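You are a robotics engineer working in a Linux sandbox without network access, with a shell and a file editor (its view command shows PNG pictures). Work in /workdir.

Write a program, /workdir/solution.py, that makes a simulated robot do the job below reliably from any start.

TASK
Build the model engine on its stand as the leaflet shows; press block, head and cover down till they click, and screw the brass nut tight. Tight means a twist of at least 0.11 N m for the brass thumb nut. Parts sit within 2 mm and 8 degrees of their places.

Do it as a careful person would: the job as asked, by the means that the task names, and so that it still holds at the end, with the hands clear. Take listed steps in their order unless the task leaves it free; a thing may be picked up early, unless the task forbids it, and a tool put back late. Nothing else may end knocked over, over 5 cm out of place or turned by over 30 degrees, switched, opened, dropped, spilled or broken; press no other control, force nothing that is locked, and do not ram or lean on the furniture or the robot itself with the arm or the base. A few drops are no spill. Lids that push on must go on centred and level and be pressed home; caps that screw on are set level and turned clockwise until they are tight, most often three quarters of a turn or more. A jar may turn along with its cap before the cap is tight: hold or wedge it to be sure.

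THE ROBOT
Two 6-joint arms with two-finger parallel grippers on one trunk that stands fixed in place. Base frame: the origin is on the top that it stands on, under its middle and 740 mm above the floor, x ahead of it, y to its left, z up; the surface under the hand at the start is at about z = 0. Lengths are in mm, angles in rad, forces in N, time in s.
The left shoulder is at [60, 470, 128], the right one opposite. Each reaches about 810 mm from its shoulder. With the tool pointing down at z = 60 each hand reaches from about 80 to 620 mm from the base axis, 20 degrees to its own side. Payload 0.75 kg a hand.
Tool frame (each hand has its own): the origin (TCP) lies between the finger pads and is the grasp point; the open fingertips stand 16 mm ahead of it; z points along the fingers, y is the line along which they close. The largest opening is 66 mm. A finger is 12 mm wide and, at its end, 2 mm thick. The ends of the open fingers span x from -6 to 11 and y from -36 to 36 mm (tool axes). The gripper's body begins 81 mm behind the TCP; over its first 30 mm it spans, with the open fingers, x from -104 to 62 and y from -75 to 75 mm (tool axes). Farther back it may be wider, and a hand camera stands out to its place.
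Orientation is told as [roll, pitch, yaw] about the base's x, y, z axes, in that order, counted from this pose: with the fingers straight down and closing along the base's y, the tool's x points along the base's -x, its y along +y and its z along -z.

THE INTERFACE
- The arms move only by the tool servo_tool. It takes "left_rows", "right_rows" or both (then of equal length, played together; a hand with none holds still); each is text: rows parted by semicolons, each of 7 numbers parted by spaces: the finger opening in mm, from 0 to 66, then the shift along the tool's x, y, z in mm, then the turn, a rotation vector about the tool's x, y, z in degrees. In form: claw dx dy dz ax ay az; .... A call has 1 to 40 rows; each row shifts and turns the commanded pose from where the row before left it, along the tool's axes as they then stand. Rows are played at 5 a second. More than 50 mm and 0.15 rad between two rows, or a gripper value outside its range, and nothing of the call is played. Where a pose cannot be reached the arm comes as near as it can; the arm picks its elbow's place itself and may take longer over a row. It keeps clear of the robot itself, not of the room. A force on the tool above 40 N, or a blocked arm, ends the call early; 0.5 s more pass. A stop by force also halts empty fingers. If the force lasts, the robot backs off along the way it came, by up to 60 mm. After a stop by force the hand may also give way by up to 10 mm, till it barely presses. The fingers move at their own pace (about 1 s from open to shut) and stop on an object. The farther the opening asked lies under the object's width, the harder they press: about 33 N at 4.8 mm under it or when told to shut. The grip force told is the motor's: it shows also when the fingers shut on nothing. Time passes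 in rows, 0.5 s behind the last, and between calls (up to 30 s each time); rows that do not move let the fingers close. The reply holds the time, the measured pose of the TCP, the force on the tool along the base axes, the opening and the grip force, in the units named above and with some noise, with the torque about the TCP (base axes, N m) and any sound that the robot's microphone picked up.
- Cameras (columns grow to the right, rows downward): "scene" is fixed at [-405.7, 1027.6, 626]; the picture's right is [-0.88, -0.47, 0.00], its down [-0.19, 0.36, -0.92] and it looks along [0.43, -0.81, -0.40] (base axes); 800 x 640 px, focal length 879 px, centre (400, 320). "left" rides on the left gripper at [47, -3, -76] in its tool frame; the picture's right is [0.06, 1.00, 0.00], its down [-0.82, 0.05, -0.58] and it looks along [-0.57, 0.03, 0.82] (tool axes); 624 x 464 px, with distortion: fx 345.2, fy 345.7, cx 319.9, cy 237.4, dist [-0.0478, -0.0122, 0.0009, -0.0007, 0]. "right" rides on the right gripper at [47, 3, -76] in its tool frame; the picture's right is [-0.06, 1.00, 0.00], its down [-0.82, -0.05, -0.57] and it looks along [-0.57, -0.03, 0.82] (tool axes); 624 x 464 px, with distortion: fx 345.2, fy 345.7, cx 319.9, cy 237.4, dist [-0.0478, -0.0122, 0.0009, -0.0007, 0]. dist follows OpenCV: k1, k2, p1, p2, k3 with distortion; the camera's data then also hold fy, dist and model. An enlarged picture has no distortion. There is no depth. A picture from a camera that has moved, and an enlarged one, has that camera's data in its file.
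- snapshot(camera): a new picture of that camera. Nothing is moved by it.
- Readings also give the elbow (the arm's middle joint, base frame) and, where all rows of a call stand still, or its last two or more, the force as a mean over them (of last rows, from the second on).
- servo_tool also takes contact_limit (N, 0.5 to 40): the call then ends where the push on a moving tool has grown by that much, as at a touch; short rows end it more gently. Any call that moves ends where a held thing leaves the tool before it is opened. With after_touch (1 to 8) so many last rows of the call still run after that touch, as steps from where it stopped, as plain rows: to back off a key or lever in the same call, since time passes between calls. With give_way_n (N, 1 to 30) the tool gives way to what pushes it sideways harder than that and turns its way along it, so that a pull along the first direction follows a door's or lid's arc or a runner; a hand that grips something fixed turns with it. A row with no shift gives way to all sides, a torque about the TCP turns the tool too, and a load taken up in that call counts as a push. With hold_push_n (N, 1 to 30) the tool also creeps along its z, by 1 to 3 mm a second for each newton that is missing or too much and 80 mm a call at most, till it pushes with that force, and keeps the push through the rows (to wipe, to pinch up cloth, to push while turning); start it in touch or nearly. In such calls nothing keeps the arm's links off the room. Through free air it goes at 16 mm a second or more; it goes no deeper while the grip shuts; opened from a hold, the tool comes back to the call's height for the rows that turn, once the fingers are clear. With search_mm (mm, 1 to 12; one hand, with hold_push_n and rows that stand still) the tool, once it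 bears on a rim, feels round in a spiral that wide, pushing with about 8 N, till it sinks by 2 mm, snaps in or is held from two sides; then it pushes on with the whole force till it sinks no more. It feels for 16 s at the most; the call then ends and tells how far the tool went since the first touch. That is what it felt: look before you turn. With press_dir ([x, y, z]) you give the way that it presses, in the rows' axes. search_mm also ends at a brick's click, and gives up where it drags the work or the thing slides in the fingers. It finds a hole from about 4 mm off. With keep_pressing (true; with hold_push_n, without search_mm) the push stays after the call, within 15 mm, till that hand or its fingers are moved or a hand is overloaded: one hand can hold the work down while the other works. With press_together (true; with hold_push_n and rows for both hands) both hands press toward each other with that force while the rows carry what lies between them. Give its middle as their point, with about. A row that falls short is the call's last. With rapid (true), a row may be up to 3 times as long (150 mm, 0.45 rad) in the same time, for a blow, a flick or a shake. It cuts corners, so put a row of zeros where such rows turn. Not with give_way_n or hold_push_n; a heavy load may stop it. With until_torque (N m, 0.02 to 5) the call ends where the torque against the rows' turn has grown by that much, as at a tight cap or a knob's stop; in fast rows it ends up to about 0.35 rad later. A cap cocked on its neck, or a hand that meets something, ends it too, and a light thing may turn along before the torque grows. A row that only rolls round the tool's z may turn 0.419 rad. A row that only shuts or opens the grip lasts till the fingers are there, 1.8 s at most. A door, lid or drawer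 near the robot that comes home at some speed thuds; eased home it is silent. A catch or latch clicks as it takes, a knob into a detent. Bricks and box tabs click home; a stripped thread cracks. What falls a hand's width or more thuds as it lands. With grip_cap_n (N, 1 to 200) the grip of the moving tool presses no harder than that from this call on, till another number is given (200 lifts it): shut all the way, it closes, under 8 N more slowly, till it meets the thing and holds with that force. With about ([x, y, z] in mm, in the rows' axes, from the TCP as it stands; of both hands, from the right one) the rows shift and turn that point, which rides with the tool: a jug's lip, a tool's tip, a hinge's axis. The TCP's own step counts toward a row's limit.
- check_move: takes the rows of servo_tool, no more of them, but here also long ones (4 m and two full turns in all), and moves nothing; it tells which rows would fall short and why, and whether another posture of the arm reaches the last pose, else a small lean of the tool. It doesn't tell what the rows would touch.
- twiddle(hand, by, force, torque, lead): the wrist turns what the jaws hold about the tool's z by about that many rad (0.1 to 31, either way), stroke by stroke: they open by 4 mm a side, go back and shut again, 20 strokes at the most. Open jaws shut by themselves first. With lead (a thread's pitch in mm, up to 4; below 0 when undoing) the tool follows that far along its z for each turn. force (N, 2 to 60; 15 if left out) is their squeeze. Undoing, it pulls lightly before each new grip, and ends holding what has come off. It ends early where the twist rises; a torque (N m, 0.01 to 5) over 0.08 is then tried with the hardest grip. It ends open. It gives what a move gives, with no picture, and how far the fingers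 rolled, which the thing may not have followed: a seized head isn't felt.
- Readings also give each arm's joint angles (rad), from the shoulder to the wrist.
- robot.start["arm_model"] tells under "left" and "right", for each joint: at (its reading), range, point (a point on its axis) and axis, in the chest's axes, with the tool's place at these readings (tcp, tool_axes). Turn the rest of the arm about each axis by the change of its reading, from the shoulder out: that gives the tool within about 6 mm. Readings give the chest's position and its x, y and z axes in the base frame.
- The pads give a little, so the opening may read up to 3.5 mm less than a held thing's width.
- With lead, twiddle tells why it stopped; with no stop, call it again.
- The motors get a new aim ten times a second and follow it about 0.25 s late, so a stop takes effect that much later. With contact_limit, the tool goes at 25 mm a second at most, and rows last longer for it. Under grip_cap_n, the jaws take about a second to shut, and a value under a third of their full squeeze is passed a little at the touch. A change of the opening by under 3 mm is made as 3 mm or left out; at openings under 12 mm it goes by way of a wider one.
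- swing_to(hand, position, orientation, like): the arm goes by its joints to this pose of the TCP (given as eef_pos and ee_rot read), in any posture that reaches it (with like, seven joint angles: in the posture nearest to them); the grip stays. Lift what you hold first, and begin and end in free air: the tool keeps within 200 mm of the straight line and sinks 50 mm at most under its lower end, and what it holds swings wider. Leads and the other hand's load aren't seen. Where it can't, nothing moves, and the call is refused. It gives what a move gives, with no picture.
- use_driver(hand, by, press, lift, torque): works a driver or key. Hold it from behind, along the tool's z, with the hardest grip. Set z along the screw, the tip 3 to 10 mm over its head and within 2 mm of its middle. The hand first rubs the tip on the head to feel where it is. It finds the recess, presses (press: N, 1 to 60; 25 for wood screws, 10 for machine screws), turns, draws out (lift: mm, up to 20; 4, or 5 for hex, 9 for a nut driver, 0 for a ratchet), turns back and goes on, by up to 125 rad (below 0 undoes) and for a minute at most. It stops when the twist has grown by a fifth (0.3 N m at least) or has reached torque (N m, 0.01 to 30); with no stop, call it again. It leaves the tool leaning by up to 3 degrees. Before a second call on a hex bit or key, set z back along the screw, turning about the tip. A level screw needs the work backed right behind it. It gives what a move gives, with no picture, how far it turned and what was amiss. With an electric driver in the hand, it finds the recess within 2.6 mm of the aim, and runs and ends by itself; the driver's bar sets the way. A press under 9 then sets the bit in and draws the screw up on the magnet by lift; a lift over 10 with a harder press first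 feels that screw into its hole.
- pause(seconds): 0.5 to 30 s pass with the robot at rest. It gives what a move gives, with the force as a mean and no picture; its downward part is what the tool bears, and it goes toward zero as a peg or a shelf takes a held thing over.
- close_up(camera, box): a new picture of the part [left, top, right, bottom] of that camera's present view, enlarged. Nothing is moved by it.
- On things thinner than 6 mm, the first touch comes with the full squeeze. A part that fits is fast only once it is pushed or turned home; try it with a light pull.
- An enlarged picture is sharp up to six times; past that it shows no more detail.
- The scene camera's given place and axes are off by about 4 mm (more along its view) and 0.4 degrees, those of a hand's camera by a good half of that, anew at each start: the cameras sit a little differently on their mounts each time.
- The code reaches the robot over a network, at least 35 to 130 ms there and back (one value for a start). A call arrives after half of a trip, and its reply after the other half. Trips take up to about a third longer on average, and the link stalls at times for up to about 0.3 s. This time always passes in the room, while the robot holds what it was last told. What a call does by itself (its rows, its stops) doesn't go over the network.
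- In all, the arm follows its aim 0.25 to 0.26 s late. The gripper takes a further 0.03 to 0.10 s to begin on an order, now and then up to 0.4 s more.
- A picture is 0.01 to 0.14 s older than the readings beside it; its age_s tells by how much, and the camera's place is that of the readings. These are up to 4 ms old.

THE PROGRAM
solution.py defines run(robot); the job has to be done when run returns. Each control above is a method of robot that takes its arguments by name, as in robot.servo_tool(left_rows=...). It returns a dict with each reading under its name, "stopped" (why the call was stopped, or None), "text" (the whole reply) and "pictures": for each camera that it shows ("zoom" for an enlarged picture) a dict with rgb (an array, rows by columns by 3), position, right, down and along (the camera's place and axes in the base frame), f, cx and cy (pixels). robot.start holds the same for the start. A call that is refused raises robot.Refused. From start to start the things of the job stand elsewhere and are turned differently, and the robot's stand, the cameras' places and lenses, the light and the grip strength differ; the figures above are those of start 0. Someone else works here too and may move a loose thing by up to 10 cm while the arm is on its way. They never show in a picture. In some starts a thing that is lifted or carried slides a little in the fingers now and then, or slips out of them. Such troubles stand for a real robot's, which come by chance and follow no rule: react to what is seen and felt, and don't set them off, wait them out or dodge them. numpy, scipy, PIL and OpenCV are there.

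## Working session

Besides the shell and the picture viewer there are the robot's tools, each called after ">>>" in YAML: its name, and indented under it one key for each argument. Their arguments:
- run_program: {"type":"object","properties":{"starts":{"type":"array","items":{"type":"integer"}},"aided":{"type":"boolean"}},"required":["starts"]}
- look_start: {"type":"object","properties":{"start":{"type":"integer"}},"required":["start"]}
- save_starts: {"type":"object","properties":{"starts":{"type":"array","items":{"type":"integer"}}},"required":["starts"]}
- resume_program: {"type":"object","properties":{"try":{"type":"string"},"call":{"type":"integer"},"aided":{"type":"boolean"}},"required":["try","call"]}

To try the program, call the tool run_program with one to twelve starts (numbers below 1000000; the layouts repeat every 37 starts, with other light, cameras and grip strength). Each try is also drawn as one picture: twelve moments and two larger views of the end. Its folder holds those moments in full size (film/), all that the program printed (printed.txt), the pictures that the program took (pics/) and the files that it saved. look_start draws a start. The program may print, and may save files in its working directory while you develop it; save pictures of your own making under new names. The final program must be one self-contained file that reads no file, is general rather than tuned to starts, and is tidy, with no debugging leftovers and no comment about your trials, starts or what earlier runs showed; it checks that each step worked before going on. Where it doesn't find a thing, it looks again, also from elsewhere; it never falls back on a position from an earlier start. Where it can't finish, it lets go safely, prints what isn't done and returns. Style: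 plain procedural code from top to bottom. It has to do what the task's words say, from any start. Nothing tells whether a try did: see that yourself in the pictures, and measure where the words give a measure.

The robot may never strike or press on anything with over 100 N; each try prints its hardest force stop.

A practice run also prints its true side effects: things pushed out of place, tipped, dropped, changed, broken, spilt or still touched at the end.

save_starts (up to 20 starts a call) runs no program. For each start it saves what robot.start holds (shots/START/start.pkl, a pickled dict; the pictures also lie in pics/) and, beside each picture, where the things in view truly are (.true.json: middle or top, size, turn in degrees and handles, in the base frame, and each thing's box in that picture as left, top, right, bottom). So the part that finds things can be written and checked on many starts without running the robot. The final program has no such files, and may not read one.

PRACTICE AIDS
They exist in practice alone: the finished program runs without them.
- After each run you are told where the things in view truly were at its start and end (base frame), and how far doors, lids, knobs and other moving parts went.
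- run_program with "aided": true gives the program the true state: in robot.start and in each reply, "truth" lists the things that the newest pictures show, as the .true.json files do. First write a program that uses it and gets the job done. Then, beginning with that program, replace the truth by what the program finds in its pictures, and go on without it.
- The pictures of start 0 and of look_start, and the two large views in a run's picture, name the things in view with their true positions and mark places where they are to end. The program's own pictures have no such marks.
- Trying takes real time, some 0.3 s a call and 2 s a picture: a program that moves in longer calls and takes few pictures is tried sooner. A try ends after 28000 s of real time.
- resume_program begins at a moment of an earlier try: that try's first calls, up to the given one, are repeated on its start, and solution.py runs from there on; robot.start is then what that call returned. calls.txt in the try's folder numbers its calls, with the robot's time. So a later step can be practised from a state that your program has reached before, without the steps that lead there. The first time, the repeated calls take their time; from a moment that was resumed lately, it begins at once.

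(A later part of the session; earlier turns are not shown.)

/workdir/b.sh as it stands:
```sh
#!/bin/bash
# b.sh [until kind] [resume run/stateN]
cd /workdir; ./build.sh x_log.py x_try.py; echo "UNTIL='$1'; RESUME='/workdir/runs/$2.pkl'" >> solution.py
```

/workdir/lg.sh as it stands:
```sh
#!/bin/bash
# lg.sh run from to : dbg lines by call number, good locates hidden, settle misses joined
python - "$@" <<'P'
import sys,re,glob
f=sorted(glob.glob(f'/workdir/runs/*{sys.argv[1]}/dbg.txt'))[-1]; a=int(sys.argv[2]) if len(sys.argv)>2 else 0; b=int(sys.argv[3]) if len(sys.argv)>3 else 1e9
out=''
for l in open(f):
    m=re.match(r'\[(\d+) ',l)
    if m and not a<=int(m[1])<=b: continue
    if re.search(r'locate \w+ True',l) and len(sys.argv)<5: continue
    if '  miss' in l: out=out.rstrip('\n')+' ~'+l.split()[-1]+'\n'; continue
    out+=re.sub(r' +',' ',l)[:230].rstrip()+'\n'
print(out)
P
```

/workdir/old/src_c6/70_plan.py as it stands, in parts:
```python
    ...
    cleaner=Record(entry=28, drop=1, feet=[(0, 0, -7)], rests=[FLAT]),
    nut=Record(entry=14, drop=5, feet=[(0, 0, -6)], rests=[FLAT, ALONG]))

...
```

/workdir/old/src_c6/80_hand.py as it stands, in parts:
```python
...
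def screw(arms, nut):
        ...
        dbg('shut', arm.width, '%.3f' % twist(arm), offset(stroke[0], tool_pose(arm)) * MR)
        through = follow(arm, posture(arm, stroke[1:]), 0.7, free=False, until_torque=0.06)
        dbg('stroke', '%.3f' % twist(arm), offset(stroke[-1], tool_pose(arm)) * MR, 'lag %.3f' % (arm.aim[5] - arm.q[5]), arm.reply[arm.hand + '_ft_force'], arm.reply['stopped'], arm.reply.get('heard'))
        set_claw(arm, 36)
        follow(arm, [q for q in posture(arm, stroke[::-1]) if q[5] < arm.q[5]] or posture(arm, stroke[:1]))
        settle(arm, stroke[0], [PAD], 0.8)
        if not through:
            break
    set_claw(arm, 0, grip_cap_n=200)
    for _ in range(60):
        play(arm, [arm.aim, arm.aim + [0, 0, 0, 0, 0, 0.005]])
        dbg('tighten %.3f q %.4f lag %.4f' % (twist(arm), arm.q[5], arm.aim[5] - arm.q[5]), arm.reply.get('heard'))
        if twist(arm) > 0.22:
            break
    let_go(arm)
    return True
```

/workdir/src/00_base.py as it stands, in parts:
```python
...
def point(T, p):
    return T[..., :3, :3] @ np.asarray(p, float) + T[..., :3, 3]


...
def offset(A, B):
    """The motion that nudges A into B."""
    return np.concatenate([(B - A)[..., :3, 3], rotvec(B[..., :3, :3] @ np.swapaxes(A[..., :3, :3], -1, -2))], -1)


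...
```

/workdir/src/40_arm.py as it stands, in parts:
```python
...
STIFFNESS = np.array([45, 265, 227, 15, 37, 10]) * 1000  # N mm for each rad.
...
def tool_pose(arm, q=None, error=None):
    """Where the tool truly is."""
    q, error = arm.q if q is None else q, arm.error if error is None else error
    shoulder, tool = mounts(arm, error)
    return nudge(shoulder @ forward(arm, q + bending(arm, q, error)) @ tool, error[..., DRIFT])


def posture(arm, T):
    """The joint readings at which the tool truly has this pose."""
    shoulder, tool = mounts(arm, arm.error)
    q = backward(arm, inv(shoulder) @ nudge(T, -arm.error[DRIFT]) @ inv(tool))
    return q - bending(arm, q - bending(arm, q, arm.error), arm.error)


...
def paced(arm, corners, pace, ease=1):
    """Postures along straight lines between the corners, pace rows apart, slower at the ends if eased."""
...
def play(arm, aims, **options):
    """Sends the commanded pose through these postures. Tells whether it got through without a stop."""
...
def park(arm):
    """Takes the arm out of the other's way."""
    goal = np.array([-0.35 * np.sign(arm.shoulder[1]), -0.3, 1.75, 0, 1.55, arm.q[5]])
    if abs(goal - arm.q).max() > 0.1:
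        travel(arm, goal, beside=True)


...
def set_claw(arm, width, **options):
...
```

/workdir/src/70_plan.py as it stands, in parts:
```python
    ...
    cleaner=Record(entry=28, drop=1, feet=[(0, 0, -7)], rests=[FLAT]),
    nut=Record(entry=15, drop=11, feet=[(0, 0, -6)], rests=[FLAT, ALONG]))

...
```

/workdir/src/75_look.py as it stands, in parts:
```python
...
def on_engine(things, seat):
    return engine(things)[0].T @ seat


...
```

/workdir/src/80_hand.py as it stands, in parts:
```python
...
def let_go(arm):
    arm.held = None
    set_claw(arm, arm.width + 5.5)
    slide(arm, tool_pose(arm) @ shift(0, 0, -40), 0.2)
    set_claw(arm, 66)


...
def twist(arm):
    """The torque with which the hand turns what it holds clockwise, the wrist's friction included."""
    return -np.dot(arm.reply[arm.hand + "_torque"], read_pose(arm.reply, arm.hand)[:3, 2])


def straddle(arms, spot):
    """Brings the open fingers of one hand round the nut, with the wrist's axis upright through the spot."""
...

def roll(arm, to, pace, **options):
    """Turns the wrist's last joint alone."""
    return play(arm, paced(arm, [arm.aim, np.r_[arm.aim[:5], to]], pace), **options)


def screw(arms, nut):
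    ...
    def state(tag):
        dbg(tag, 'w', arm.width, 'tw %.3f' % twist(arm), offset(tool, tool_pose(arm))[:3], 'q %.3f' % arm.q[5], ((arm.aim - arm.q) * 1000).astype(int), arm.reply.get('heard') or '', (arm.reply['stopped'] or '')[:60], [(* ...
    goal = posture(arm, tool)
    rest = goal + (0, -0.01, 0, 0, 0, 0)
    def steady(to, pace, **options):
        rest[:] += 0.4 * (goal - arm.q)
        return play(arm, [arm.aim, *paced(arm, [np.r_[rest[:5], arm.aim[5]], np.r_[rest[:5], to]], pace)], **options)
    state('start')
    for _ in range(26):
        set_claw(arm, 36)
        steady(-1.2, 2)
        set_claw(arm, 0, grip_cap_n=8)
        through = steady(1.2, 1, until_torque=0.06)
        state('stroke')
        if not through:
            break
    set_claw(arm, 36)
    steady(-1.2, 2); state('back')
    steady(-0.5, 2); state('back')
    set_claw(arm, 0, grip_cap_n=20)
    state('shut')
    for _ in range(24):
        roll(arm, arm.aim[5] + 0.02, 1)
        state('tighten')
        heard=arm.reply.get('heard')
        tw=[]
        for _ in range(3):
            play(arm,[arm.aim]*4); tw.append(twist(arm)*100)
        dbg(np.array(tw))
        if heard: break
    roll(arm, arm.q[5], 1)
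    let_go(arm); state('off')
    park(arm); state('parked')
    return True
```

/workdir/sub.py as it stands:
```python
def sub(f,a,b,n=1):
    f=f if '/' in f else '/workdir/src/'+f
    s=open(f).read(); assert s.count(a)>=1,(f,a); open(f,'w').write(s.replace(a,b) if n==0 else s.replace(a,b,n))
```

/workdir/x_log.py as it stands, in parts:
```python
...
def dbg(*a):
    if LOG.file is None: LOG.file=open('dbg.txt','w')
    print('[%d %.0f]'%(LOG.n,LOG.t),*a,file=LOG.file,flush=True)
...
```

>>> resume_program:
  try: "020_start10"
  call: 927
  aided: true

```text
start 10: the program ran to its end; ended at 1480 s after 117 calls; force stops 0; side effects: motor nut is still touched; picture: runs/029_start10/film.png
truly, at the start (base frame, mm): crankshaft middle [285.0, 223.0, 34.0], turned -90.0 degrees; piston middle [212.0, 327.0, 23.0], turned -114.0 degrees; piston middle [212.0, 242.0, 36.0], turned -90.0 degrees; piston middle [162.0, 119.0, 23.0], turned -4.0 degrees; piston middle [455.0, 246.0, 22.0], turned -141.0 degrees; camshaft middle [258.0, -208.0, 25.0], turned -90.0 degrees; camshaft middle [308.0, -208.0, 25.0], turned -90.0 degrees; spark plug boot middle [353.0, -188.0, 23.0], turned -142.0 degrees; spark plug boot middle [474.0, -298.0, 13.0], turned 30.0 degrees; spark plug boot middle [225.0, -202.0, 23.0], turned -122.0 degrees; spark plug boot middle [212.0, -312.0, 23.0], turned 96.0 degrees; air cleaner middle [382.0, -275.0, 17.0], turned 169.0 degrees; cylinder block middle [390.0, 223.0, 48.0], turned -90.0 degrees; cylinder head middle [411.0, 45.0, 39.0], turned -90.0 degrees; cam cover middle [420.0, -135.0, 24.0], turned -90.0 degrees; brass thumb nut middle [355.0, -68.0, 17.0], turned 9.0 degrees
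truly, at the end (base frame, mm): crankshaft middle [248.0, 5.0, 68.0], turned -90.0 degrees; camshaft middle [234.0, -2.0, 167.0], turned -90.0 degrees; camshaft middle [262.0, -3.0, 167.0], turned -90.0 degrees; spark plug boot middle [248.0, 47.0, 189.0], turned 169.0 degrees; spark plug boot middle [248.0, -36.0, 189.0], turned 87.0 degrees; spark plug boot middle [248.0, -8.0, 189.0], turned -169.0 degrees; spark plug boot middle [248.0, 20.0, 189.0], turned -26.0 degrees; air cleaner middle [305.0, 5.0, 171.0], turned -89.0 degrees; cylinder block middle [248.0, 5.0, 106.0], turned -90.0 degrees; cylinder head middle [271.0, 5.0, 163.0], turned -90.0 degrees; cam cover middle [248.0, 5.0, 172.0], turned -90.0 degrees; brass thumb nut middle [306.0, 4.0, 194.0], turned -17.0 degrees; engine stand middle [263.0, 5.0, 76.0], turned -90.0 degrees; engine project board middle [320.0, 5.0, 20.0], turned -90.0 degrees; engine leaflet middle [588.0, -12.0, 133.0], turned -90.0 degrees
CRASH
```

```bash
cd /workdir && ./lg.sh $(ls runs | tail -1) 940 | grep '^\[' | head -60 | cut -c1-200
```

```text
[942 1336] take [ 0.51 0.13 -0.19 -0.05 0.31 -0.89]
[944 1339] width 25.4 6.8
[945 1341] put 0.7138257599160382
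[951 1347] refit nut 2 0.56 55 [-0. -0.11 -0.61 -3.7 -4.56 -0.59]
[956 1350] refit nut 2 0.63 62 [-0.05 0.01 0.18 -3.26 1.13 -0. ] ~2.41 ~2.23 ~1.21 ~1.25 ~1.25 ~1.34 ~0.47
[963 1359] down 1.0 [ -0.15 0.68 -1.5 -1.52 -10.03 5.08] 5.1
[964 1360] down -2.0 [ 0.46 0.39 -1.68 -2.68 -12.93 4.18] 5.4
[964 1360] first [0. 0. 0.] [(248, 48, 189, 169, 0), (248, -36, 189, 87, 0), (248, -8, 189, -169, 0), (248, 20, 189, -26, 0)] [(306, 5, 194, -26), (263, 6, 76, -90)]
[965 1361] open [-0.79 -1.42 0.13] [(306, 5, 189, -25), (263, 6, 76, -90)]
[969 1367] up0 [ 0.1 -0.01 -0.3 ] [(306, 6, 194, -25), (263, 6, 76, -90)]
[970 1368] open [-0.1 -0.21 -0.02] [(306, 5, 189, -22), (263, 6, 76, -90)]
[974 1375] up1 [ 0.1 -0.11 -0.6 ] [(306, 5, 192, -22), (263, 6, 76, -90)]
[975 1376] open [ 0.01 -0.31 -0.52] [(306, 5, 189, -20), (263, 6, 76, -90)]
[979 1382] up2 [-0.5 0.38 -0.61] [(306, 6, 194, -20), (263, 6, 76, -90)]
[980 1384] open [-0.71 0.18 -0.33] [(306, 5, 189, -17), (263, 6, 76, -90)]
[984 1390] up3 [-0.3 -0.11 -0.7 ] [(306, 5, 195, -17), (263, 6, 76, -90)]
[985 1391] open [-0.5 -0.31 -0.61] [(306, 5, 189, -18), (263, 6, 76, -90)]
[989 1398] up4 [ 0.11 -0.2 -0.48] [(306, 5, 195, -18), (263, 6, 76, -90)]
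[990 1399] open [ 0.1 -0.01 -0.12] [(306, 5, 189, -16), (263, 6, 76, -90)]
[994 1406] up5 [ 0.41 -0.51 -1.21] [(306, 5, 193, -16), (263, 6, 76, -90)]
[995 1407] open [ 0.3 0.1 -0.47] [(306, 6, 189, -17), (263, 6, 76, -90)]
[999 1412] up6 [-0.4 -0.62 -0.85] [(306, 5, 193, -17), (263, 5, 76, -90)]
[1000 1414] open [ 0.31 -0.79 0.68] [(306, 5, 189, -19), (263, 5, 76, -90)]
[1004 1420] up7 [ 0.1 -0.44 -4.43] [(306, 5, 190, -19), (263, 5, 76, -90)]
[1005 1421] open [ 1.42 -0.69 -2.65] [(306, 5, 189, -19), (263, 5, 76, -90)]
[1009 1426] up8 [ 0.12 -0.31 -1.57] [(306, 4, 193, -17), (263, 5, 76, -90)]
[1010 1427] open [-1. 0.07 -2.79] [(306, 5, 189, -17), (263, 5, 76, -90)]
[1014 1434] up9 [ 0.8 0.5 -0.58] [(306, 5, 194, -17), (263, 5, 76, -90)]
[1015 1435] open [ 0.4 0.2 -0.68] [(306, 5, 189, -17), (263, 5, 76, -90)]
[1019 1441] up10 [ 0.51 -0.43 -2.13] [(306, 5, 190, -17), (263, 5, 76, -90)]
[1020 1442] open [ 0.71 0.09 -0.6 ] [(306, 5, 189, -17), (263, 5, 76, -90)]
[1024 1449] up11 [-0.1 -0. -1.18] [(306, 6, 194, -16), (263, 5, 76, -90)]
[1025 1450] open [-0.29 -0.21 -1.09] [(306, 5, 189, -17), (263, 5, 76, -90)]
[1029 1457] up12 [-0.09 -0.41 -1.48] [(306, 4, 192, -17), (263, 5, 76, -90)]
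[1030 1458] open [-0.29 -0.71 -1.4 ] [(306, 5, 189, -17), (263, 5, 76, -90)]
[1034 1464] up13 [ 0.9 0.2 -0.6] [(306, 5, 194, -18), (263, 5, 76, -90)]
[1035 1465] open [ 0.7 -0.01 -0.51] [(306, 5, 189, -17), (263, 5, 76, -90)]
[1039 1472] up14 [ 0.22 -0.43 -4.06] [(306, 4, 194, -17), (263, 5, 76, -90)]
[1040 1473] open [ 0.93 -0.62 -3.66] [(306, 5, 189, -17), (263, 5, 76, -90)]
[1044 1480] up15 [ 1.51 0.09 -1.5 ] [(306, 4, 194, -17), (263, 5, 76, -90)]
[1044 1480] CRASH Traceback (most recent call last):
[1044 1480] END cpu 7
```

```bash
cd /workdir
python - <<'E'
from sub import sub
sub('src/70_plan.py','nut=Record(entry=14, drop=5,','nut=Record(entry=15, drop=11,')
s=open('src/80_hand.py').read()
i=s.index("    set_claw(arm, 0, grip_cap_n=200)\n    state('shut')"); j=s.index("    roll(arm, arm.q[5], 1)")
s=s[:i]+'''    set_claw(arm, 0, grip_cap_n=20)
    state('shut')
    for _ in range(24):
        roll(arm, arm.aim[5] + 0.02, 1)
        state('tighten')
        heard=arm.reply.get('heard')
        tw=[]
        for _ in range(3):
            play(arm,[arm.aim]*4); tw.append(twist(arm)*100)
        dbg(np.array(tw))
        if heard: break
'''+s[j:]
s=s.replace("steady(-1.2, 2); state('back')\n        set_claw(arm, 0, grip_cap_n=8)","steady(-1.2, 2)\n        set_claw(arm, 0, grip_cap_n=8)")
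open('src/80_hand.py','w').write(s)
E
./b.sh '' 020_start10/state927
```

```text
(no output)
```

>>> resume_program:
  try: "020_start10"
  call: 927
  aided: true

```text
start 10: the program ran to its end; ended at 1693 s after 233 calls; force stops 0; side effects: none; picture: runs/030_start10/film.png
truly, at the start (base frame, mm): crankshaft middle [285.0, 223.0, 34.0], turned -90.0 degrees; piston middle [212.0, 327.0, 23.0], turned -114.0 degrees; piston middle [212.0, 242.0, 36.0], turned -90.0 degrees; piston middle [162.0, 119.0, 23.0], turned -4.0 degrees; piston middle [455.0, 246.0, 22.0], turned -141.0 degrees; camshaft middle [258.0, -208.0, 25.0], turned -90.0 degrees; camshaft middle [308.0, -208.0, 25.0], turned -90.0 degrees; spark plug boot middle [353.0, -188.0, 23.0], turned -142.0 degrees; spark plug boot middle [474.0, -298.0, 13.0], turned 30.0 degrees; spark plug boot middle [225.0, -202.0, 23.0], turned -122.0 degrees; spark plug boot middle [212.0, -312.0, 23.0], turned 96.0 degrees; air cleaner middle [382.0, -275.0, 17.0], turned 169.0 degrees; cylinder block middle [390.0, 223.0, 48.0], turned -90.0 degrees; cylinder head middle [411.0, 45.0, 39.0], turned -90.0 degrees; cam cover middle [420.0, -135.0, 24.0], turned -90.0 degrees; brass thumb nut middle [355.0, -68.0, 17.0], turned 9.0 degrees
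truly, at the end (base frame, mm): crankshaft middle [252.0, 5.0, 68.0], turned -91.0 degrees; camshaft middle [237.0, -2.0, 167.0], turned -92.0 degrees; spark plug boot middle [253.0, 47.0, 189.0], turned 167.0 degrees; spark plug boot middle [250.0, -37.0, 189.0], turned 85.0 degrees; spark plug boot middle [251.0, -9.0, 189.0], turned -171.0 degrees; spark plug boot middle [252.0, 19.0, 189.0], turned -27.0 degrees; air cleaner middle [309.0, 3.0, 171.0], turned -91.0 degrees; cylinder block middle [251.0, 5.0, 106.0], turned -91.0 degrees; cylinder head middle [274.0, 4.0, 163.0], turned -92.0 degrees; cam cover middle [251.0, 5.0, 172.0], turned -92.0 degrees; brass thumb nut middle [309.0, 3.0, 185.0], turned -139.0 degrees; folded blue t-shirt middle [260.0, 703.0, 31.0], turned -89.0 degrees; folded blue t-shirt middle [263.0, 707.0, 10.0], turned -91.0 degrees; engine project board middle [320.0, 5.0, 20.0], turned -90.0 degrees; engine stand middle [266.0, 5.0, 76.0], turned -91.0 degrees
```

```bash
cd /workdir && ./lg.sh $(ls runs | tail -1) 1020 | grep '^\[' | head -80 | cut -c1-170
```

```text
[1022 1494] stroke w 25.7 tw 0.051 [-0.09 1.41 -1. ] q 1.202 [ 0 -11 7 -8 -4 -1] [(307, 6, 187, -69), (264, 6, 76, -90)]
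[1028 1509] stroke w 24.7 tw 0.072 [-0.5 1.69 -1.05] q 1.201 [ -1 -16 13 -8 -11 -1] [(307, 5, 187, 155), (264, 5, 76, -90)]
[1033 1521] stroke w 25.0 tw 0.045 [-1.29 2.77 -0.03] q 1.205 [ -3 -13 10 -7 -8 -5] [(307, 5, 187, 12), (264, 5, 76, -90)]
[1038 1535] stroke w 24.7 tw 0.039 [-0.29 2.49 0.26] q 1.204 [ -1 -11 12 -8 -5 -3] [(307, 5, 186, -115), (264, 5, 76, -90)]
[1043 1549] stroke w 24.7 tw 0.087 [-1.29 3.39 1.84] q 1.208 [-4 -9 8 -7 -2 -7] [(308, 5, 186, 124), (265, 5, 76, -90)]
[1048 1562] stroke w 25.0 tw 0.041 [-0.89 2.98 -0.76] q 1.206 [ -3 -14 11 -11 -6 -6] [(308, 5, 186, -19), (265, 5, 76, -90)]
[1053 1574] stroke w 24.7 tw -0.044 [-3.05 4.09 -0.1 ] q 0.515 [0 0 0 0 0 0] stopped in row 16 (left hand): the torque grew by the amount [(310, 5, 185, -116), (267, 6, 7
[1055 1578] back w 35.8 tw -0.007 [ 1.94 -2.07 -1.04] q -1.199 [ 0 -8 -1 0 3 -1] [(310, 5, 185, -117), (267, 6, 76, -91)]
[1056 1579] back w 35.8 tw 0.058 [ 0.75 -1.54 -0.8 ] q -0.506 [ 0 -7 -4 -1 3 5] [(310, 5, 185, -117), (267, 6, 76, -91)]
[1058 1581] shut w 24.7 tw -0.000 [-0.83 1.21 -1.89] q -0.504 [-3 -7 -6 -5 4 3] [(310, 5, 185, -118), (267, 6, 76, -91)]
[1059 1582] tighten w 24.7 tw 0.041 [-0.83 1.32 -1.99] q -0.490 [-3 -6 -9 -7 6 9] [(310, 5, 185, -119), (267, 6, 76, -91)]
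[1062 1586] [1.05 2.92 8.05]
[1063 1586] tighten w 24.7 tw 0.040 [-1.24 0.51 -1.81] q -0.468 [ -4 -4 -11 0 4 7] [(309, 5, 186, -119), (266, 6, 76, -91)]
[1066 1590] [ 0.12 0.12 -0.28]
[1067 1591] tighten w 24.7 tw 0.051 [-1.25 0.54 -1.78] q -0.452 [ -3 -5 -10 -4 4 12] [(309, 5, 186, -119), (266, 6, 76, -91)]
[1070 1594] [1.31 4.22 5.17]
[1071 1595] tighten w 24.7 tw 0.008 [-1.36 0.65 -1.99] q -0.435 [ -3 -3 -14 -5 7 15] [(309, 5, 186, -120), (266, 6, 76, -91)]
[1074 1598] [6.32 6.42 3.33]
[1075 1599] tighten w 24.7 tw 0.069 [-1.36 0.94 -2.1 ] q -0.409 [ -4 -4 -13 -3 7 9] [(309, 5, 185, -121), (267, 6, 76, -91)]
[1078 1603] [8.06 5.15 1.02]
[1079 1604] tighten w 24.7 tw 0.026 [-1.46 0.94 -2.11] q -0.393 [ -5 -3 -14 -2 7 12] [(309, 5, 185, -122), (267, 6, 76, -91)]
[1082 1607] [-1.41 -0.04 -1.13]
[1083 1608] tighten w 24.5 tw 0.088 [-1.47 0.96 -2.01] q -0.367 [ -4 -3 -15 -3 8 7] [(309, 5, 185, -123), (266, 6, 76, -91)]
[1086 1611] [2.98 2.17 0.99]
[1087 1612] tighten w 24.5 tw 0.009 [-1.48 0.96 -2.11] q -0.351 [ -4 -3 -15 -3 7 11] [(309, 5, 185, -124), (266, 6, 76, -91)]
[1090 1616] [3.62 2.63 1.9 ]
[1091 1616] tighten w 24.5 tw 0.023 [-1.48 0.96 -2.01] q -0.334 [ -5 -4 -13 -2 6 13] [(309, 5, 185, -125), (266, 6, 76, -91)]
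[1094 1620] [6.29 2.91 2.9 ]
[1095 1621] tighten w 24.5 tw 0.024 [-1.73 -1.47 -0.35] q -0.306 [ 0 -2 -10 -3 -1 6] [(307, 4, 187, -126), (266, 5, 77, -91)]
[1098 1624] [-0.48 -0.3 -0.31]
[1099 1625] tighten w 24.5 tw 0.036 [-1.33 -1.28 -0.16] q -0.293 [-1 -5 -4 -2 -4 13] [(307, 4, 187, -126), (266, 5, 77, -91)]
[1102 1628] [ 7.66 -2.3 1.84]
[1103 1629] tighten w 24.5 tw 0.012 [-1.23 -1.27 -0.14] q -0.275 [ 0 -7 0 -3 -6 14] [(307, 4, 187, -127), (266, 5, 77, -91)]
[1106 1632] [3.91 3.95 0.5 ]
[1107 1633] tighten w 24.5 tw -0.011 [-1.12 0.31 -1.07] q -0.254 [-2 -8 -1 -4 -2 14] [(309, 4, 186, -128), (266, 5, 76, -91)]
[1110 1637] [1.65 3.81 2.81]
[1111 1638] tighten w 24.5 tw 0.022 [-1.12 0.6 -1.17] q -0.227 [ -3 -10 0 -3 -3 7] [(309, 4, 186, -129), (267, 5, 76, -91)]
[1114 1641] [2.96 4.96 3.86]
[1115 1642] tighten w 24.5 tw 0.048 [-1.32 0.71 -1.29] q -0.209 [-4 -7 -5 -3 0 8] [(309, 4, 186, -130), (266, 5, 76, -91)]
[1118 1646] [3.06 1.95 3.99]
[1119 1646] tighten w 24.5 tw 0.037 [-1.55 -1.14 -0.15] q -0.191 [-1 -6 -2 -2 -6 11] [(307, 4, 187, -131), (266, 5, 77, -91)]
[1122 1650] [2.89 1.76 1.81]
[1123 1650] tighten w 24.5 tw 0.122 [-1.44 -0.25 -0.55] q -0.171 [-2 -9 0 -3 -6 10] [(308, 4, 186, -132), (266, 5, 77, -91)]
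[1126 1654] [-0.67 3.51 3.27]
[1127 1655] tighten w 24.5 tw 0.029 [-1.44 0.24 -0.76] q -0.151 [ -3 -10 2 -2 -7 10] [(308, 4, 186, -133), (266, 5, 76, -91)]
[1130 1658] [ 2.71 -0.31 5.16]
[1131 1659] tighten w 24.5 tw 0.052 [-1.34 0.54 -0.88] q -0.131 [ -4 -10 1 -2 -5 11] [(309, 4, 186, -134), (266, 5, 76, -91)]
[1134 1663] [2.34 6.36 4.37]
[1135 1663] tighten w 24.5 tw 0.069 [-1.24 0.95 -1.18] q -0.112 [-4 -9 0 -3 -2 11] [(309, 4, 186, -134), (266, 5, 76, -91)]
[1138 1667] [4.53 4.68 6.8 ]
[1139 1668] tighten w 24.5 tw 0.028 [-1.33 1.45 -1.4 ] q -0.088 [-5 -8 -3 -2 0 7] [(309, 4, 185, -136), (266, 5, 76, -91)]
[1142 1671] [3.7 3.8 0.76]
[1143 1672] tighten w 24.5 tw 0.036 [-1.24 1.36 -1.28] q -0.070 [ -4 -10 1 -4 -3 10] [(309, 4, 185, -136), (266, 5, 76, -91)]
[1146 1675] [5.5 6.59 3.58]
[1147 1676] tighten w 24.5 tw 0.045 [-1.34 1.46 -1.39] q -0.050 [-5 -9 -1 -3 -1 9] [(309, 4, 185, -137), (266, 5, 76, -91)]
[1150 1680] [5.82 1.7 4.75]
[1151 1680] tighten w 24.5 tw 0.025 [-1.35 1.28 -1.28] q -0.027 [ -4 -10 0 -3 -2 7] [(309, 3, 185, -139), (266, 5, 76, -91)]
[1154 1684] [3.53 4.66 4.53]
[1159 1690] off w 66.0 tw 0.023 [-0.69 -1.72 33.27] q -0.022 [ 4 -4 12 -4 -8 0] [(309, 3, 185, -139), (266, 5, 76, -91)]
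[1160 1693] parked w 66.0 tw 0.013 [-371.64 31.55 64.93] q -0.008 [-15 7 -8 17 9 -12] [(309, 3, 185, -139), (266, 5, 76, -91)]
[1160 1693] END cpu 11
```

```bash
cd /workdir
python - <<'E'
s=open('src/80_hand.py').read()
i=s.index('def roll(arm')
s=s[:i]+'''def roll(arm, rest, to, pace, **options):
    """Turns the wrist's last joint alone, while the others keep their resting aim."""
    return play(arm, [arm.aim, *paced(arm, [np.r_[rest[:5], end] for end in (arm.aim[5], to)], pace)], **options)


def tighten(arm, state):
    """Twists the nut a little with a firm grip. Tells whether it bore the twist, which shows as the wrist's lag."""
    slack = arm.aim[5] - arm.q[5] + 0.005
    set_claw(arm, 0, grip_cap_n=20)
    for count in range(30):
        roll(arm, arm.aim, arm.aim[5] + 0.015, 1)
        borne = (arm.aim[5] - arm.q[5] - slack) * STIFFNESS[5] / 1000
        state('tighten %.2f' % borne)
        if borne > 0.6 or count == 29: return True
        if count > 10 and borne < 0.08: return False


def screw(arms, nut):
    """Runs the nut down with a light grip, stroke by stroke, and twists it tight. Tells whether it is."""
    arm, tool = straddle(arms, point(on_engine(arms[0].things, nut.seat), 3.5 * Z))
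    def state(tag):
        dbg(tag, 'w', arm.width, arm.reply[arm.hand + '_grip_force'], 'tw %.2f' % twist(arm), offset(tool, tool_pose(arm))[:3].round(1), 'q %.3f' % arm.q[5], ((arm.aim - arm.q) * 1000).astype(int)[[1, 5]], arm.reply.get('heard') or '', (arm.reply['stopped'] or '')[28:50], [(*map(int, t['centre']), int(t['yaw'])) for t in LOG.robot.truth if 'nut' in t['name'] or 'stand' in t['name']])
    goal, free = posture(arm, tool), True
    rest = goal + (0, -0.01, 0, 0, 0, 0)
    for _ in range(30):
        roll(arm, rest, -1.4, 2)
        rest += 0.5 * (goal - arm.q)
        roll(arm, rest, -1.1, 0.5)
        state('back')
        if free:
            set_claw(arm, 0, grip_cap_n=3)
            free = roll(arm, rest, 1.1, 1, until_torque=0.05)
            state('stroke')
        elif tighten(arm, state):
            break
        else:
            free = True
        set_claw(arm, 34)
    roll(arm, rest, arm.q[5], 1)
    let_go(arm); state('off')
    park(arm); state('parked')
    return True


'''
open('src/80_hand.py','w').write(s)
E
./b.sh '' 020_start10/state927
```

```text
(no output)
```

>>> resume_program:
  try: "020_start10"
  call: 927
  aided: true

```text
start 10: the program ran to its end; ended at 1838 s after 309 calls; force stops 0; side effects: none; picture: runs/031_start10/film.png
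truly, at the start (base frame, mm): crankshaft middle [285.0, 223.0, 34.0], turned -90.0 degrees; piston middle [212.0, 327.0, 23.0], turned -114.0 degrees; piston middle [212.0, 242.0, 36.0], turned -90.0 degrees; piston middle [162.0, 119.0, 23.0], turned -4.0 degrees; piston middle [455.0, 246.0, 22.0], turned -141.0 degrees; camshaft middle [258.0, -208.0, 25.0], turned -90.0 degrees; camshaft middle [308.0, -208.0, 25.0], turned -90.0 degrees; spark plug boot middle [353.0, -188.0, 23.0], turned -142.0 degrees; spark plug boot middle [474.0, -298.0, 13.0], turned 30.0 degrees; spark plug boot middle [225.0, -202.0, 23.0], turned -122.0 degrees; spark plug boot middle [212.0, -312.0, 23.0], turned 96.0 degrees; air cleaner middle [382.0, -275.0, 17.0], turned 169.0 degrees; cylinder block middle [390.0, 223.0, 48.0], turned -90.0 degrees; cylinder head middle [411.0, 45.0, 39.0], turned -90.0 degrees; cam cover middle [420.0, -135.0, 24.0], turned -90.0 degrees; brass thumb nut middle [355.0, -68.0, 17.0], turned 9.0 degrees
truly, at the end (base frame, mm): crankshaft middle [251.0, 6.0, 68.0], turned -90.0 degrees; camshaft middle [237.0, -2.0, 167.0], turned -90.0 degrees; spark plug boot middle [362.0, 40.0, 17.0], turned 89.0 degrees; spark plug boot middle [251.0, -36.0, 189.0], turned 87.0 degrees; spark plug boot middle [251.0, -8.0, 189.0], turned 149.0 degrees; spark plug boot middle [36.0, 72.0, 7.0], turned -146.0 degrees; air cleaner middle [308.0, 5.0, 171.0], turned -91.0 degrees; cylinder block middle [251.0, 6.0, 106.0], turned -90.0 degrees; cylinder head middle [274.0, 6.0, 163.0], turned -90.0 degrees; cam cover middle [251.0, 6.0, 172.0], turned -90.0 degrees; brass thumb nut middle [309.0, 5.0, 185.0], turned -96.0 degrees; engine project board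 middle [320.0, 5.0, 20.0], turned -90.0 degrees
```

```bash
cd /workdir && ./lg.sh $(ls runs | tail -1) 975 | grep '^\[' | head -90 | cut -c1-150
```

```text
[985 1397] back w 36.0 0.1 tw 0.03 [ 0.8 -0.4 1.3] q -1.107 [-16 7] [(306, 5, 189, -75), (263, 6, 76, -90)]
[988 1406] stroke w 25.0 4.8 tw 0.06 [ 1. -0.9 2.6] q 1.093 [-10 6] [(306, 5, 189, 162), (263, 6, 76, -90)]
[991 1411] back w 33.8 0.1 tw 0.04 [ 0.2 -0.4 1.8] q -1.106 [-10 6] [(306, 5, 189, 162), (263, 6, 76, -90)]
[994 1418] stroke w 25.0 2.7 tw 0.02 [ 0.1 -0.1 -0.3] q 1.089 [-12 11] [(306, 5, 189, 42), (263, 6, 76, -90)]
[997 1424] back w 33.8 0.1 tw 0.05 [ 0.6 -0.1 2.6] q -1.101 [-10 1] [(306, 5, 189, 43), (263, 6, 76, -90)]
[1000 1434] stroke w 25.2 3.4 tw 0.02 [-0.4 -0.1 0.8] q 1.096 [-10 4] [(306, 5, 189, -78), (263, 6, 76, -90)]
[1003 1439] back w 34.1 0.0 tw 0.03 [ 0.9 0.1 -0.4] q -1.104 [-14 4] [(306, 5, 189, -78), (263, 6, 76, -90)]
[1006 1448] stroke w 25.2 2.9 tw 0.02 [ 0.3 -0.3 -2. ] q 1.091 [-11 9] [(306, 5, 188, 164), (263, 6, 76, -90)]
[1009 1454] back w 34.3 0.0 tw 0.05 [ 1.6 -0.3 -5.8] q -1.105 [-15 5] [(306, 5, 188, 164), (263, 6, 76, -90)]
[1012 1464] stroke w 25.0 2.9 tw 0.06 [ 0.3 -0. 0. ] q 1.089 [-13 10] [(306, 5, 188, 43), (263, 5, 76, -90)]
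[1015 1469] back w 34.1 0.2 tw 0.01 [ 0.7 0.2 -6.6] q -1.108 [-18 8] [(306, 5, 188, 43), (263, 5, 76, -90)]
[1018 1479] stroke w 25.0 3.4 tw 0.07 [-0.3 0.6 0. ] q 1.089 [-13 10] [(306, 5, 188, -76), (263, 5, 76, -90)]
[1021 1485] back w 34.1 0.1 tw 0.05 [ 0.1 -0.7 1.6] q -1.108 [-15 7] [(306, 5, 188, -76), (263, 5, 76, -90)]
[1024 1495] stroke w 25.0 3.4 tw 0.05 [-0.2 0.2 -0.7] q 1.089 [-14 10] [(306, 5, 188, 162), (263, 5, 76, -90)]
[1027 1500] back w 34.1 0.1 tw 0.05 [ 0.3 -0.5 0.5] q -1.106 [-12 6] [(306, 5, 188, 162), (263, 5, 76, -90)]
[1030 1510] stroke w 25.0 4.0 tw 0.02 [ 0.1 0.3 -0.1] q 1.087 [-13 12] [(306, 5, 187, 42), (263, 5, 76, -90)]
[1033 1516] back w 34.1 0.1 tw 0.05 [ 0. -0.7 -0.2] q -1.111 [-11 11] [(306, 5, 187, 42), (263, 5, 76, -90)]
[1036 1526] stroke w 25.0 3.3 tw 0.05 [0. 0.4 1.2] q 1.087 [-13 12] [(306, 5, 187, -77), (263, 5, 76, -90)]
[1039 1532] back w 34.1 0.1 tw 0.01 [-0. -0.4 -3.2] q -1.108 [-15 7] [(306, 5, 187, -77), (263, 5, 76, -90)]
[1042 1542] stroke w 25.0 2.9 tw 0.01 [-0.5 0.9 -1.2] q 1.087 [-13 13] [(306, 5, 187, 163), (263, 5, 76, -90)]
[1045 1547] back w 34.1 0.0 tw 0.02 [-0.9 -0.5 -0.5] q -1.110 [-11 10] [(306, 5, 187, 163), (263, 5, 76, -90)]
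[1048 1557] stroke w 25.0 2.7 tw 0.06 [-0.8 1. -0.6] q 1.087 [-14 13] [(307, 6, 187, 44), (264, 6, 76, -90)]
[1051 1563] back w 34.1 0.0 tw 0.05 [-0.5 -0. 0.2] q -1.109 [-12 9] [(307, 6, 187, 44), (264, 6, 76, -90)]
[1054 1573] stroke w 25.0 3.0 tw 0.06 [ 0. 0.5 -0.9] q 1.088 [-13 11] [(307, 6, 186, -77), (264, 6, 76, -90)]
[1057 1579] back w 34.1 0.0 tw 0.04 [ 0.2 -0.5 0.1] q -1.109 [-13 8] [(307, 6, 186, -77), (264, 6, 76, -90)]
[1060 1589] stroke w 25.0 3.3 tw 0.04 [-1.2 1.1 2. ] q 1.085 [-11 14] [(307, 6, 186, 163), (264, 6, 76, -90)]
[1063 1595] back w 34.1 0.0 tw 0.06 [-0.2 -0.8 -1. ] q -1.113 [-13 13] [(307, 6, 186, 163), (264, 6, 76, -90)]
[1066 1603] stroke w 25.0 3.2 tw 0.06 [-0.7 1. 0.3] q 1.082 [-13 18] [(307, 6, 186, 44), (264, 6, 76, -90)]
[1069 1608] back w 34.1 0.0 tw 0.03 [ 0. -1. 0.6] q -1.110 [-12 10] [(307, 6, 186, 44), (264, 6, 76, -90)]
[1072 1618] stroke w 25.0 2.8 tw 0.03 [-1.2 1.3 0.7] q 1.084 [-11 15] [(307, 6, 186, -76), (264, 6, 76, -90)]
[1075 1624] back w 34.1 0.0 tw -0.01 [ 1.5 -0.4 -2.4] q -1.112 [-11 11] [(307, 6, 185, -76), (264, 6, 76, -90)]
[1078 1635] stroke w 25.0 2.3 tw 0.06 [-0.4 1. -1.2] q 1.084 [-12 16] [(307, 5, 185, 164), (264, 6, 76, -90)]
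[1081 1640] back w 34.1 0.0 tw 0.05 [-0.1 -0.8 2.4] q -1.111 [-12 10] [(307, 5, 185, 164), (264, 6, 76, -90)]
[1084 1648] stroke w 25.2 2.4 tw 0.01 [-0.6 1.1 1.4] q 1.085 [-11 15] [(307, 5, 185, 43), (264, 5, 76, -90)]
[1087 1653] back w 34.1 0.0 tw 0.03 [ 0. -0.9 0.6] q -1.107 [-12 6] [(307, 5, 185, 43), (264, 5, 76, -90)]
[1090 1664] stroke w 25.0 3.2 tw 0.04 [ 0. 0.6 -1.8] q 1.084 [-10 16] [(307, 5, 185, -76), (264, 5, 76, -90)]
[1093 1670] back w 34.1 0.1 tw 0.02 [ 0. -1. -0.1] q -1.112 [-11 12] [(307, 5, 185, -76), (264, 5, 76, -90)]
[1096 1674] stroke w 25.4 5.2 tw 0.04 [-0.1 -0.7 1.3] q -0.788 [0 0] : the torque grew by t [(307, 5, 185, -84), (264, 5, 76, -90)]
[1099 1678] back w 34.3 0.0 tw 0.04 [ 1.3 -0.5 -1.3] q -1.104 [-8 3] [(307, 5, 185, -84), (264, 5, 76, -90)]
[1102 1682] tighten -0.01 w 25.2 17.0 tw 0.08 [ 0. -0.7 -0.9] q -1.093 [-7 8] [(306, 5, 185, -84), (264, 5, 76, -90)]
[1103 1682] tighten -0.01 w 25.0 17.4 tw 0.05 [ 0. -0.7 -0.7] q -1.078 [-8 8] [(306, 5, 185, -84), (264, 5, 76, -90)]
[1104 1684] tighten 0.05 w 25.0 17.0 tw 0.08 [ 0. -0.6 -0.7] q -1.069 [-7 14] [(306, 5, 185, -84), (264, 5, 76, -90)]
[1105 1684] tighten -0.03 w 25.0 19.8 tw 0.06 [-0.1 -0.5 -0.7] q -1.046 [-9 6] [(307, 5, 185, -84), (264, 5, 76, -90)]
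[1106 1686] tighten 0.04 w 25.0 19.1 tw 0.05 [-0.1 -0.5 -0.6] q -1.038 [-9 13] [(307, 5, 185, -84), (264, 5, 76, -90)]
[1107 1686] tighten -0.09 w 24.7 18.4 tw 0.04 [-0.2 -0.5 -0.6] q -1.010 [-7 0] [(307, 5, 185, -84), (264, 5, 76, -90)]
[1108 1688] tighten -0.01 w 24.5 18.0 tw -0.00 [-0.1 -0.6 -0.6] q -1.003 [-8 7] [(307, 5, 185, -84), (264, 5, 76, -90)]
[1109 1688] tighten 0.00 w 24.5 18.8 tw 0.03 [-0.2 -0.6 -0.6] q -0.989 [-9 8] [(307, 5, 185, -84), (264, 5, 76, -90)]
[1110 1689] tighten -0.04 w 24.5 18.4 tw 0.06 [-0. -0.7 -0.4] q -0.970 [-9 5] [(307, 5, 185, -84), (264, 5, 76, -90)]
[1111 1690] tighten 0.02 w 24.5 17.8 tw 0.10 [-0. -0.7 -0.4] q -0.961 [-10 11] [(307, 5, 185, -84), (264, 5, 76, -90)]
[1112 1691] tighten 0.01 w 24.5 17.6 tw 0.10 [-0. -0.7 -0.3] q -0.945 [-9 10] [(307, 5, 185, -84), (264, 5, 76, -90)]
[1113 1692] tighten 0.02 w 24.5 18.2 tw 0.09 [-0.1 -0.8 -0.2] q -0.931 [-9 11] [(307, 5, 185, -84), (264, 5, 76, -90)]
[1116 1696] back w 34.3 0.0 tw 0.02 [-0.4 -1.2 -0.4] q -1.097 [-7 -3] [(307, 5, 185, -84), (264, 5, 76, -90)]
[1119 1701] stroke w 25.7 3.3 tw 0.01 [-0.7 -1. -0.1] q -0.735 [0 0] : the torque grew by t [(307, 6, 185, -84), (264, 6, 76, -90)]
[1122 1705] back w 33.6 0.0 tw 0.05 [ 1.3 -0.9 -0.7] q -1.112 [-4 12] [(307, 6, 185, -84), (264, 6, 76, -90)]
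[1125 1709] tighten -0.03 w 25.0 18.9 tw 0.07 [-0.2 -1.6 1.4] q -1.100 [-6 14] [(307, 6, 185, -84), (264, 6, 76, -90)]
[1126 1710] tighten -0.00 w 24.7 18.8 tw 0.03 [-0.1 -1.7 1.4] q -1.087 [-7 17] [(307, 6, 185, -84), (264, 6, 76, -90)]
[1127 1710] tighten -0.02 w 24.7 17.7 tw 0.07 [-0.1 -1.8 1.4] q -1.070 [-6 15] [(307, 5, 185, -84), (264, 6, 76, -90)]
[1128 1712] tighten -0.01 w 24.7 18.2 tw 0.09 [-0.2 -2. 1.3] q -1.056 [-4 16] [(307, 5, 185, -84), (264, 6, 76, -90)]
[1129 1712] tighten -0.02 w 24.7 17.6 tw 0.07 [-0.2 -2.1 1.3] q -1.040 [-5 15] [(307, 5, 185, -84), (264, 6, 76, -90)]
[1130 1713] tighten 0.02 w 24.5 17.2 tw 0.04 [-0.1 -2.1 1.1] q -1.030 [-5 19] [(307, 5, 185, -84), (264, 5, 76, -90)]
[1131 1714] tighten -0.01 w 24.5 17.6 tw 0.07 [-0.2 -2.3 1.2] q -1.011 [-6 16] [(307, 5, 185, -84), (264, 5, 76, -90)]
[1132 1715] tighten 0.01 w 24.5 17.5 tw 0.10 [-0.3 -2.3 1.2] q -0.999 [-5 18] [(307, 5, 185, -84), (264, 5, 76, -90)]
[1133 1716] tighten -0.05 w 24.5 17.5 tw 0.09 [-0.3 -2.2 1.4] q -0.978 [-6 12] [(307, 5, 185, -84), (264, 5, 76, -90)]
[1134 1717] tighten 0.01 w 24.5 17.4 tw 0.10 [-0.4 -2.2 1.4] q -0.969 [-6 18] [(307, 5, 185, -84), (264, 5, 76, -90)]
[1135 1718] tighten -0.03 w 24.5 17.6 tw 0.09 [-0.5 -2.3 1.5] q -0.950 [-6 14] [(307, 5, 185, -85), (264, 5, 76, -90)]
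[1136 1719] tighten 0.03 w 24.5 17.3 tw 0.09 [-0.5 -2.2 1.6] q -0.941 [-6 20] [(307, 5, 185, -85), (264, 5, 76, -90)]
[1139 1724] back w 34.3 0.0 tw 0.04 [ 0.5 -0.1 1.9] q -1.109 [-3 8] [(307, 5, 185, -85), (264, 5, 76, -90)]
[1142 1728] stroke w 25.7 3.7 tw -0.03 [-0.3 0.5 0.8] q -0.759 [0 0] : the torque grew by t [(307, 5, 185, -85), (264, 5, 76, -90)]
[1145 1732] back w 33.6 0.0 tw 0.04 [-0.1 -0.3 0.4] q -1.111 [-1 10] [(307, 5, 185, -85), (264, 5, 76, -90)]
[1148 1736] tighten 0.00 w 25.2 18.6 tw 0.09 [ 0. -0.3 0.5] q -1.101 [-2 15] [(307, 5, 185, -85), (264, 5, 76, -90)]
[1149 1736] tighten 0.03 w 25.2 19.1 tw 0.06 [ 0. -0.3 0.5] q -1.089 [-2 18] [(307, 5, 185, -86), (264, 5, 76, -90)]
[1150 1738] tighten 0.06 w 25.2 18.7 tw 0.11 [ 0. -0.3 0.5] q -1.077 [-2 21] [(307, 5, 185, -87), (264, 5, 76, -90)]
[1151 1738] tighten 0.05 w 25.2 18.9 tw 0.11 [-0.1 -0.3 0.5] q -1.061 [-2 20] [(307, 5, 185, -87), (264, 5, 76, -90)]
[1152 1739] tighten 0.09 w 25.2 18.7 tw 0.13 [-0.1 -0.3 0.4] q -1.049 [-2 24] [(307, 5, 185, -88), (264, 5, 76, -90)]
[1153 1740] tighten 0.03 w 25.0 19.0 tw 0.10 [-0.1 -0.3 0.5] q -1.029 [-1 18] [(307, 5, 185, -88), (264, 5, 76, -90)]
[1154 1741] tighten 0.08 w 25.0 19.4 tw 0.17 [-0.1 -0.3 0.5] q -1.018 [-2 23] [(307, 5, 185, -88), (264, 5, 76, -90)]
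[1155 1742] tighten -0.00 w 25.0 18.9 tw 0.17 [-0.1 -0.2 0.5] q -0.995 [-1 15] [(307, 5, 185, -88), (264, 5, 76, -90)]
[1156 1743] tighten 0.00 w 25.0 18.3 tw 0.11 [-0. -0.1 0.3] q -0.981 [ 0 16] [(307, 5, 185, -88), (264, 5, 76, -90)]
[1157 1744] tighten -0.04 w 24.7 18.1 tw 0.05 [-0.1 -0.1 0.2] q -0.962 [ 4 11] [(307, 5, 185, -88), (264, 5, 76, -90)]
[1158 1745] tighten -0.07 w 24.7 17.6 tw -0.02 [-0.3 -0.4 0.3] q -0.944 [1 9] [(307, 5, 185, -88), (264, 5, 76, -90)]
[1159 1746] tighten -0.05 w 24.7 16.9 tw 0.02 [-0.4 -0.5 0.3] q -0.931 [ 3 11] [(307, 5, 185, -88), (264, 5, 76, -90)]
[1163 1751] back w 34.6 0.2 tw 0.05 [ 0.9 -0.9 0.1] q -1.109 [3 9] [(307, 5, 185, -88), (264, 5, 76, -90)]
[1166 1756] stroke w 25.7 3.1 tw -0.02 [-0.9 -0.9 -0.6] q -0.619 [0 0] : the torque grew by t [(307, 5, 185, -88), (264, 5, 76, -90)]
[1169 1760] back w 33.6 0.1 tw -0.01 [ 1.3 -0. -0.9] q -1.101 [1 1] [(307, 5, 185, -88), (264, 5, 76, -90)]
[1172 1764] tighten 0.09 w 25.2 18.1 tw 0.15 [ 0.2 -0.2 -1.4] q -1.101 [ 2 15] [(307, 5, 185, -88), (264, 5, 76, -90)]
[1173 1765] tighten 0.12 w 25.2 18.2 tw 0.16 [ 0.2 -0.2 -1.4] q -1.089 [ 3 18] [(307, 5, 185, -89), (264, 5, 76, -90)]
[1174 1766] tighten 0.11 w 25.2 18.0 tw 0.17 [ 0.2 -0.3 -1.4] q -1.073 [ 3 17] [(307, 5, 185, -90), (264, 5, 76, -90)]
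[1175 1767] tighten 0.14 w 25.2 18.1 tw 0.17 [ 0.2 -0.3 -1.3] q -1.061 [ 2 20] [(307, 5, 185, -90), (264, 5, 76, -90)]
[1176 1768] tighten 0.11 w 25.2 18.2 tw 0.15 [ 0.2 -0.1 -1.3] q -1.043 [ 3 17] [(307, 5, 185, -91), (264, 5, 76, -90)]
[1177 1768] tighten 0.16 w 25.2 18.0 tw 0.14 [ 0.2 -0.1 -1.3] q -1.032 [ 2 22] [(307, 5, 185, -91), (264, 5, 76, -90)]
```

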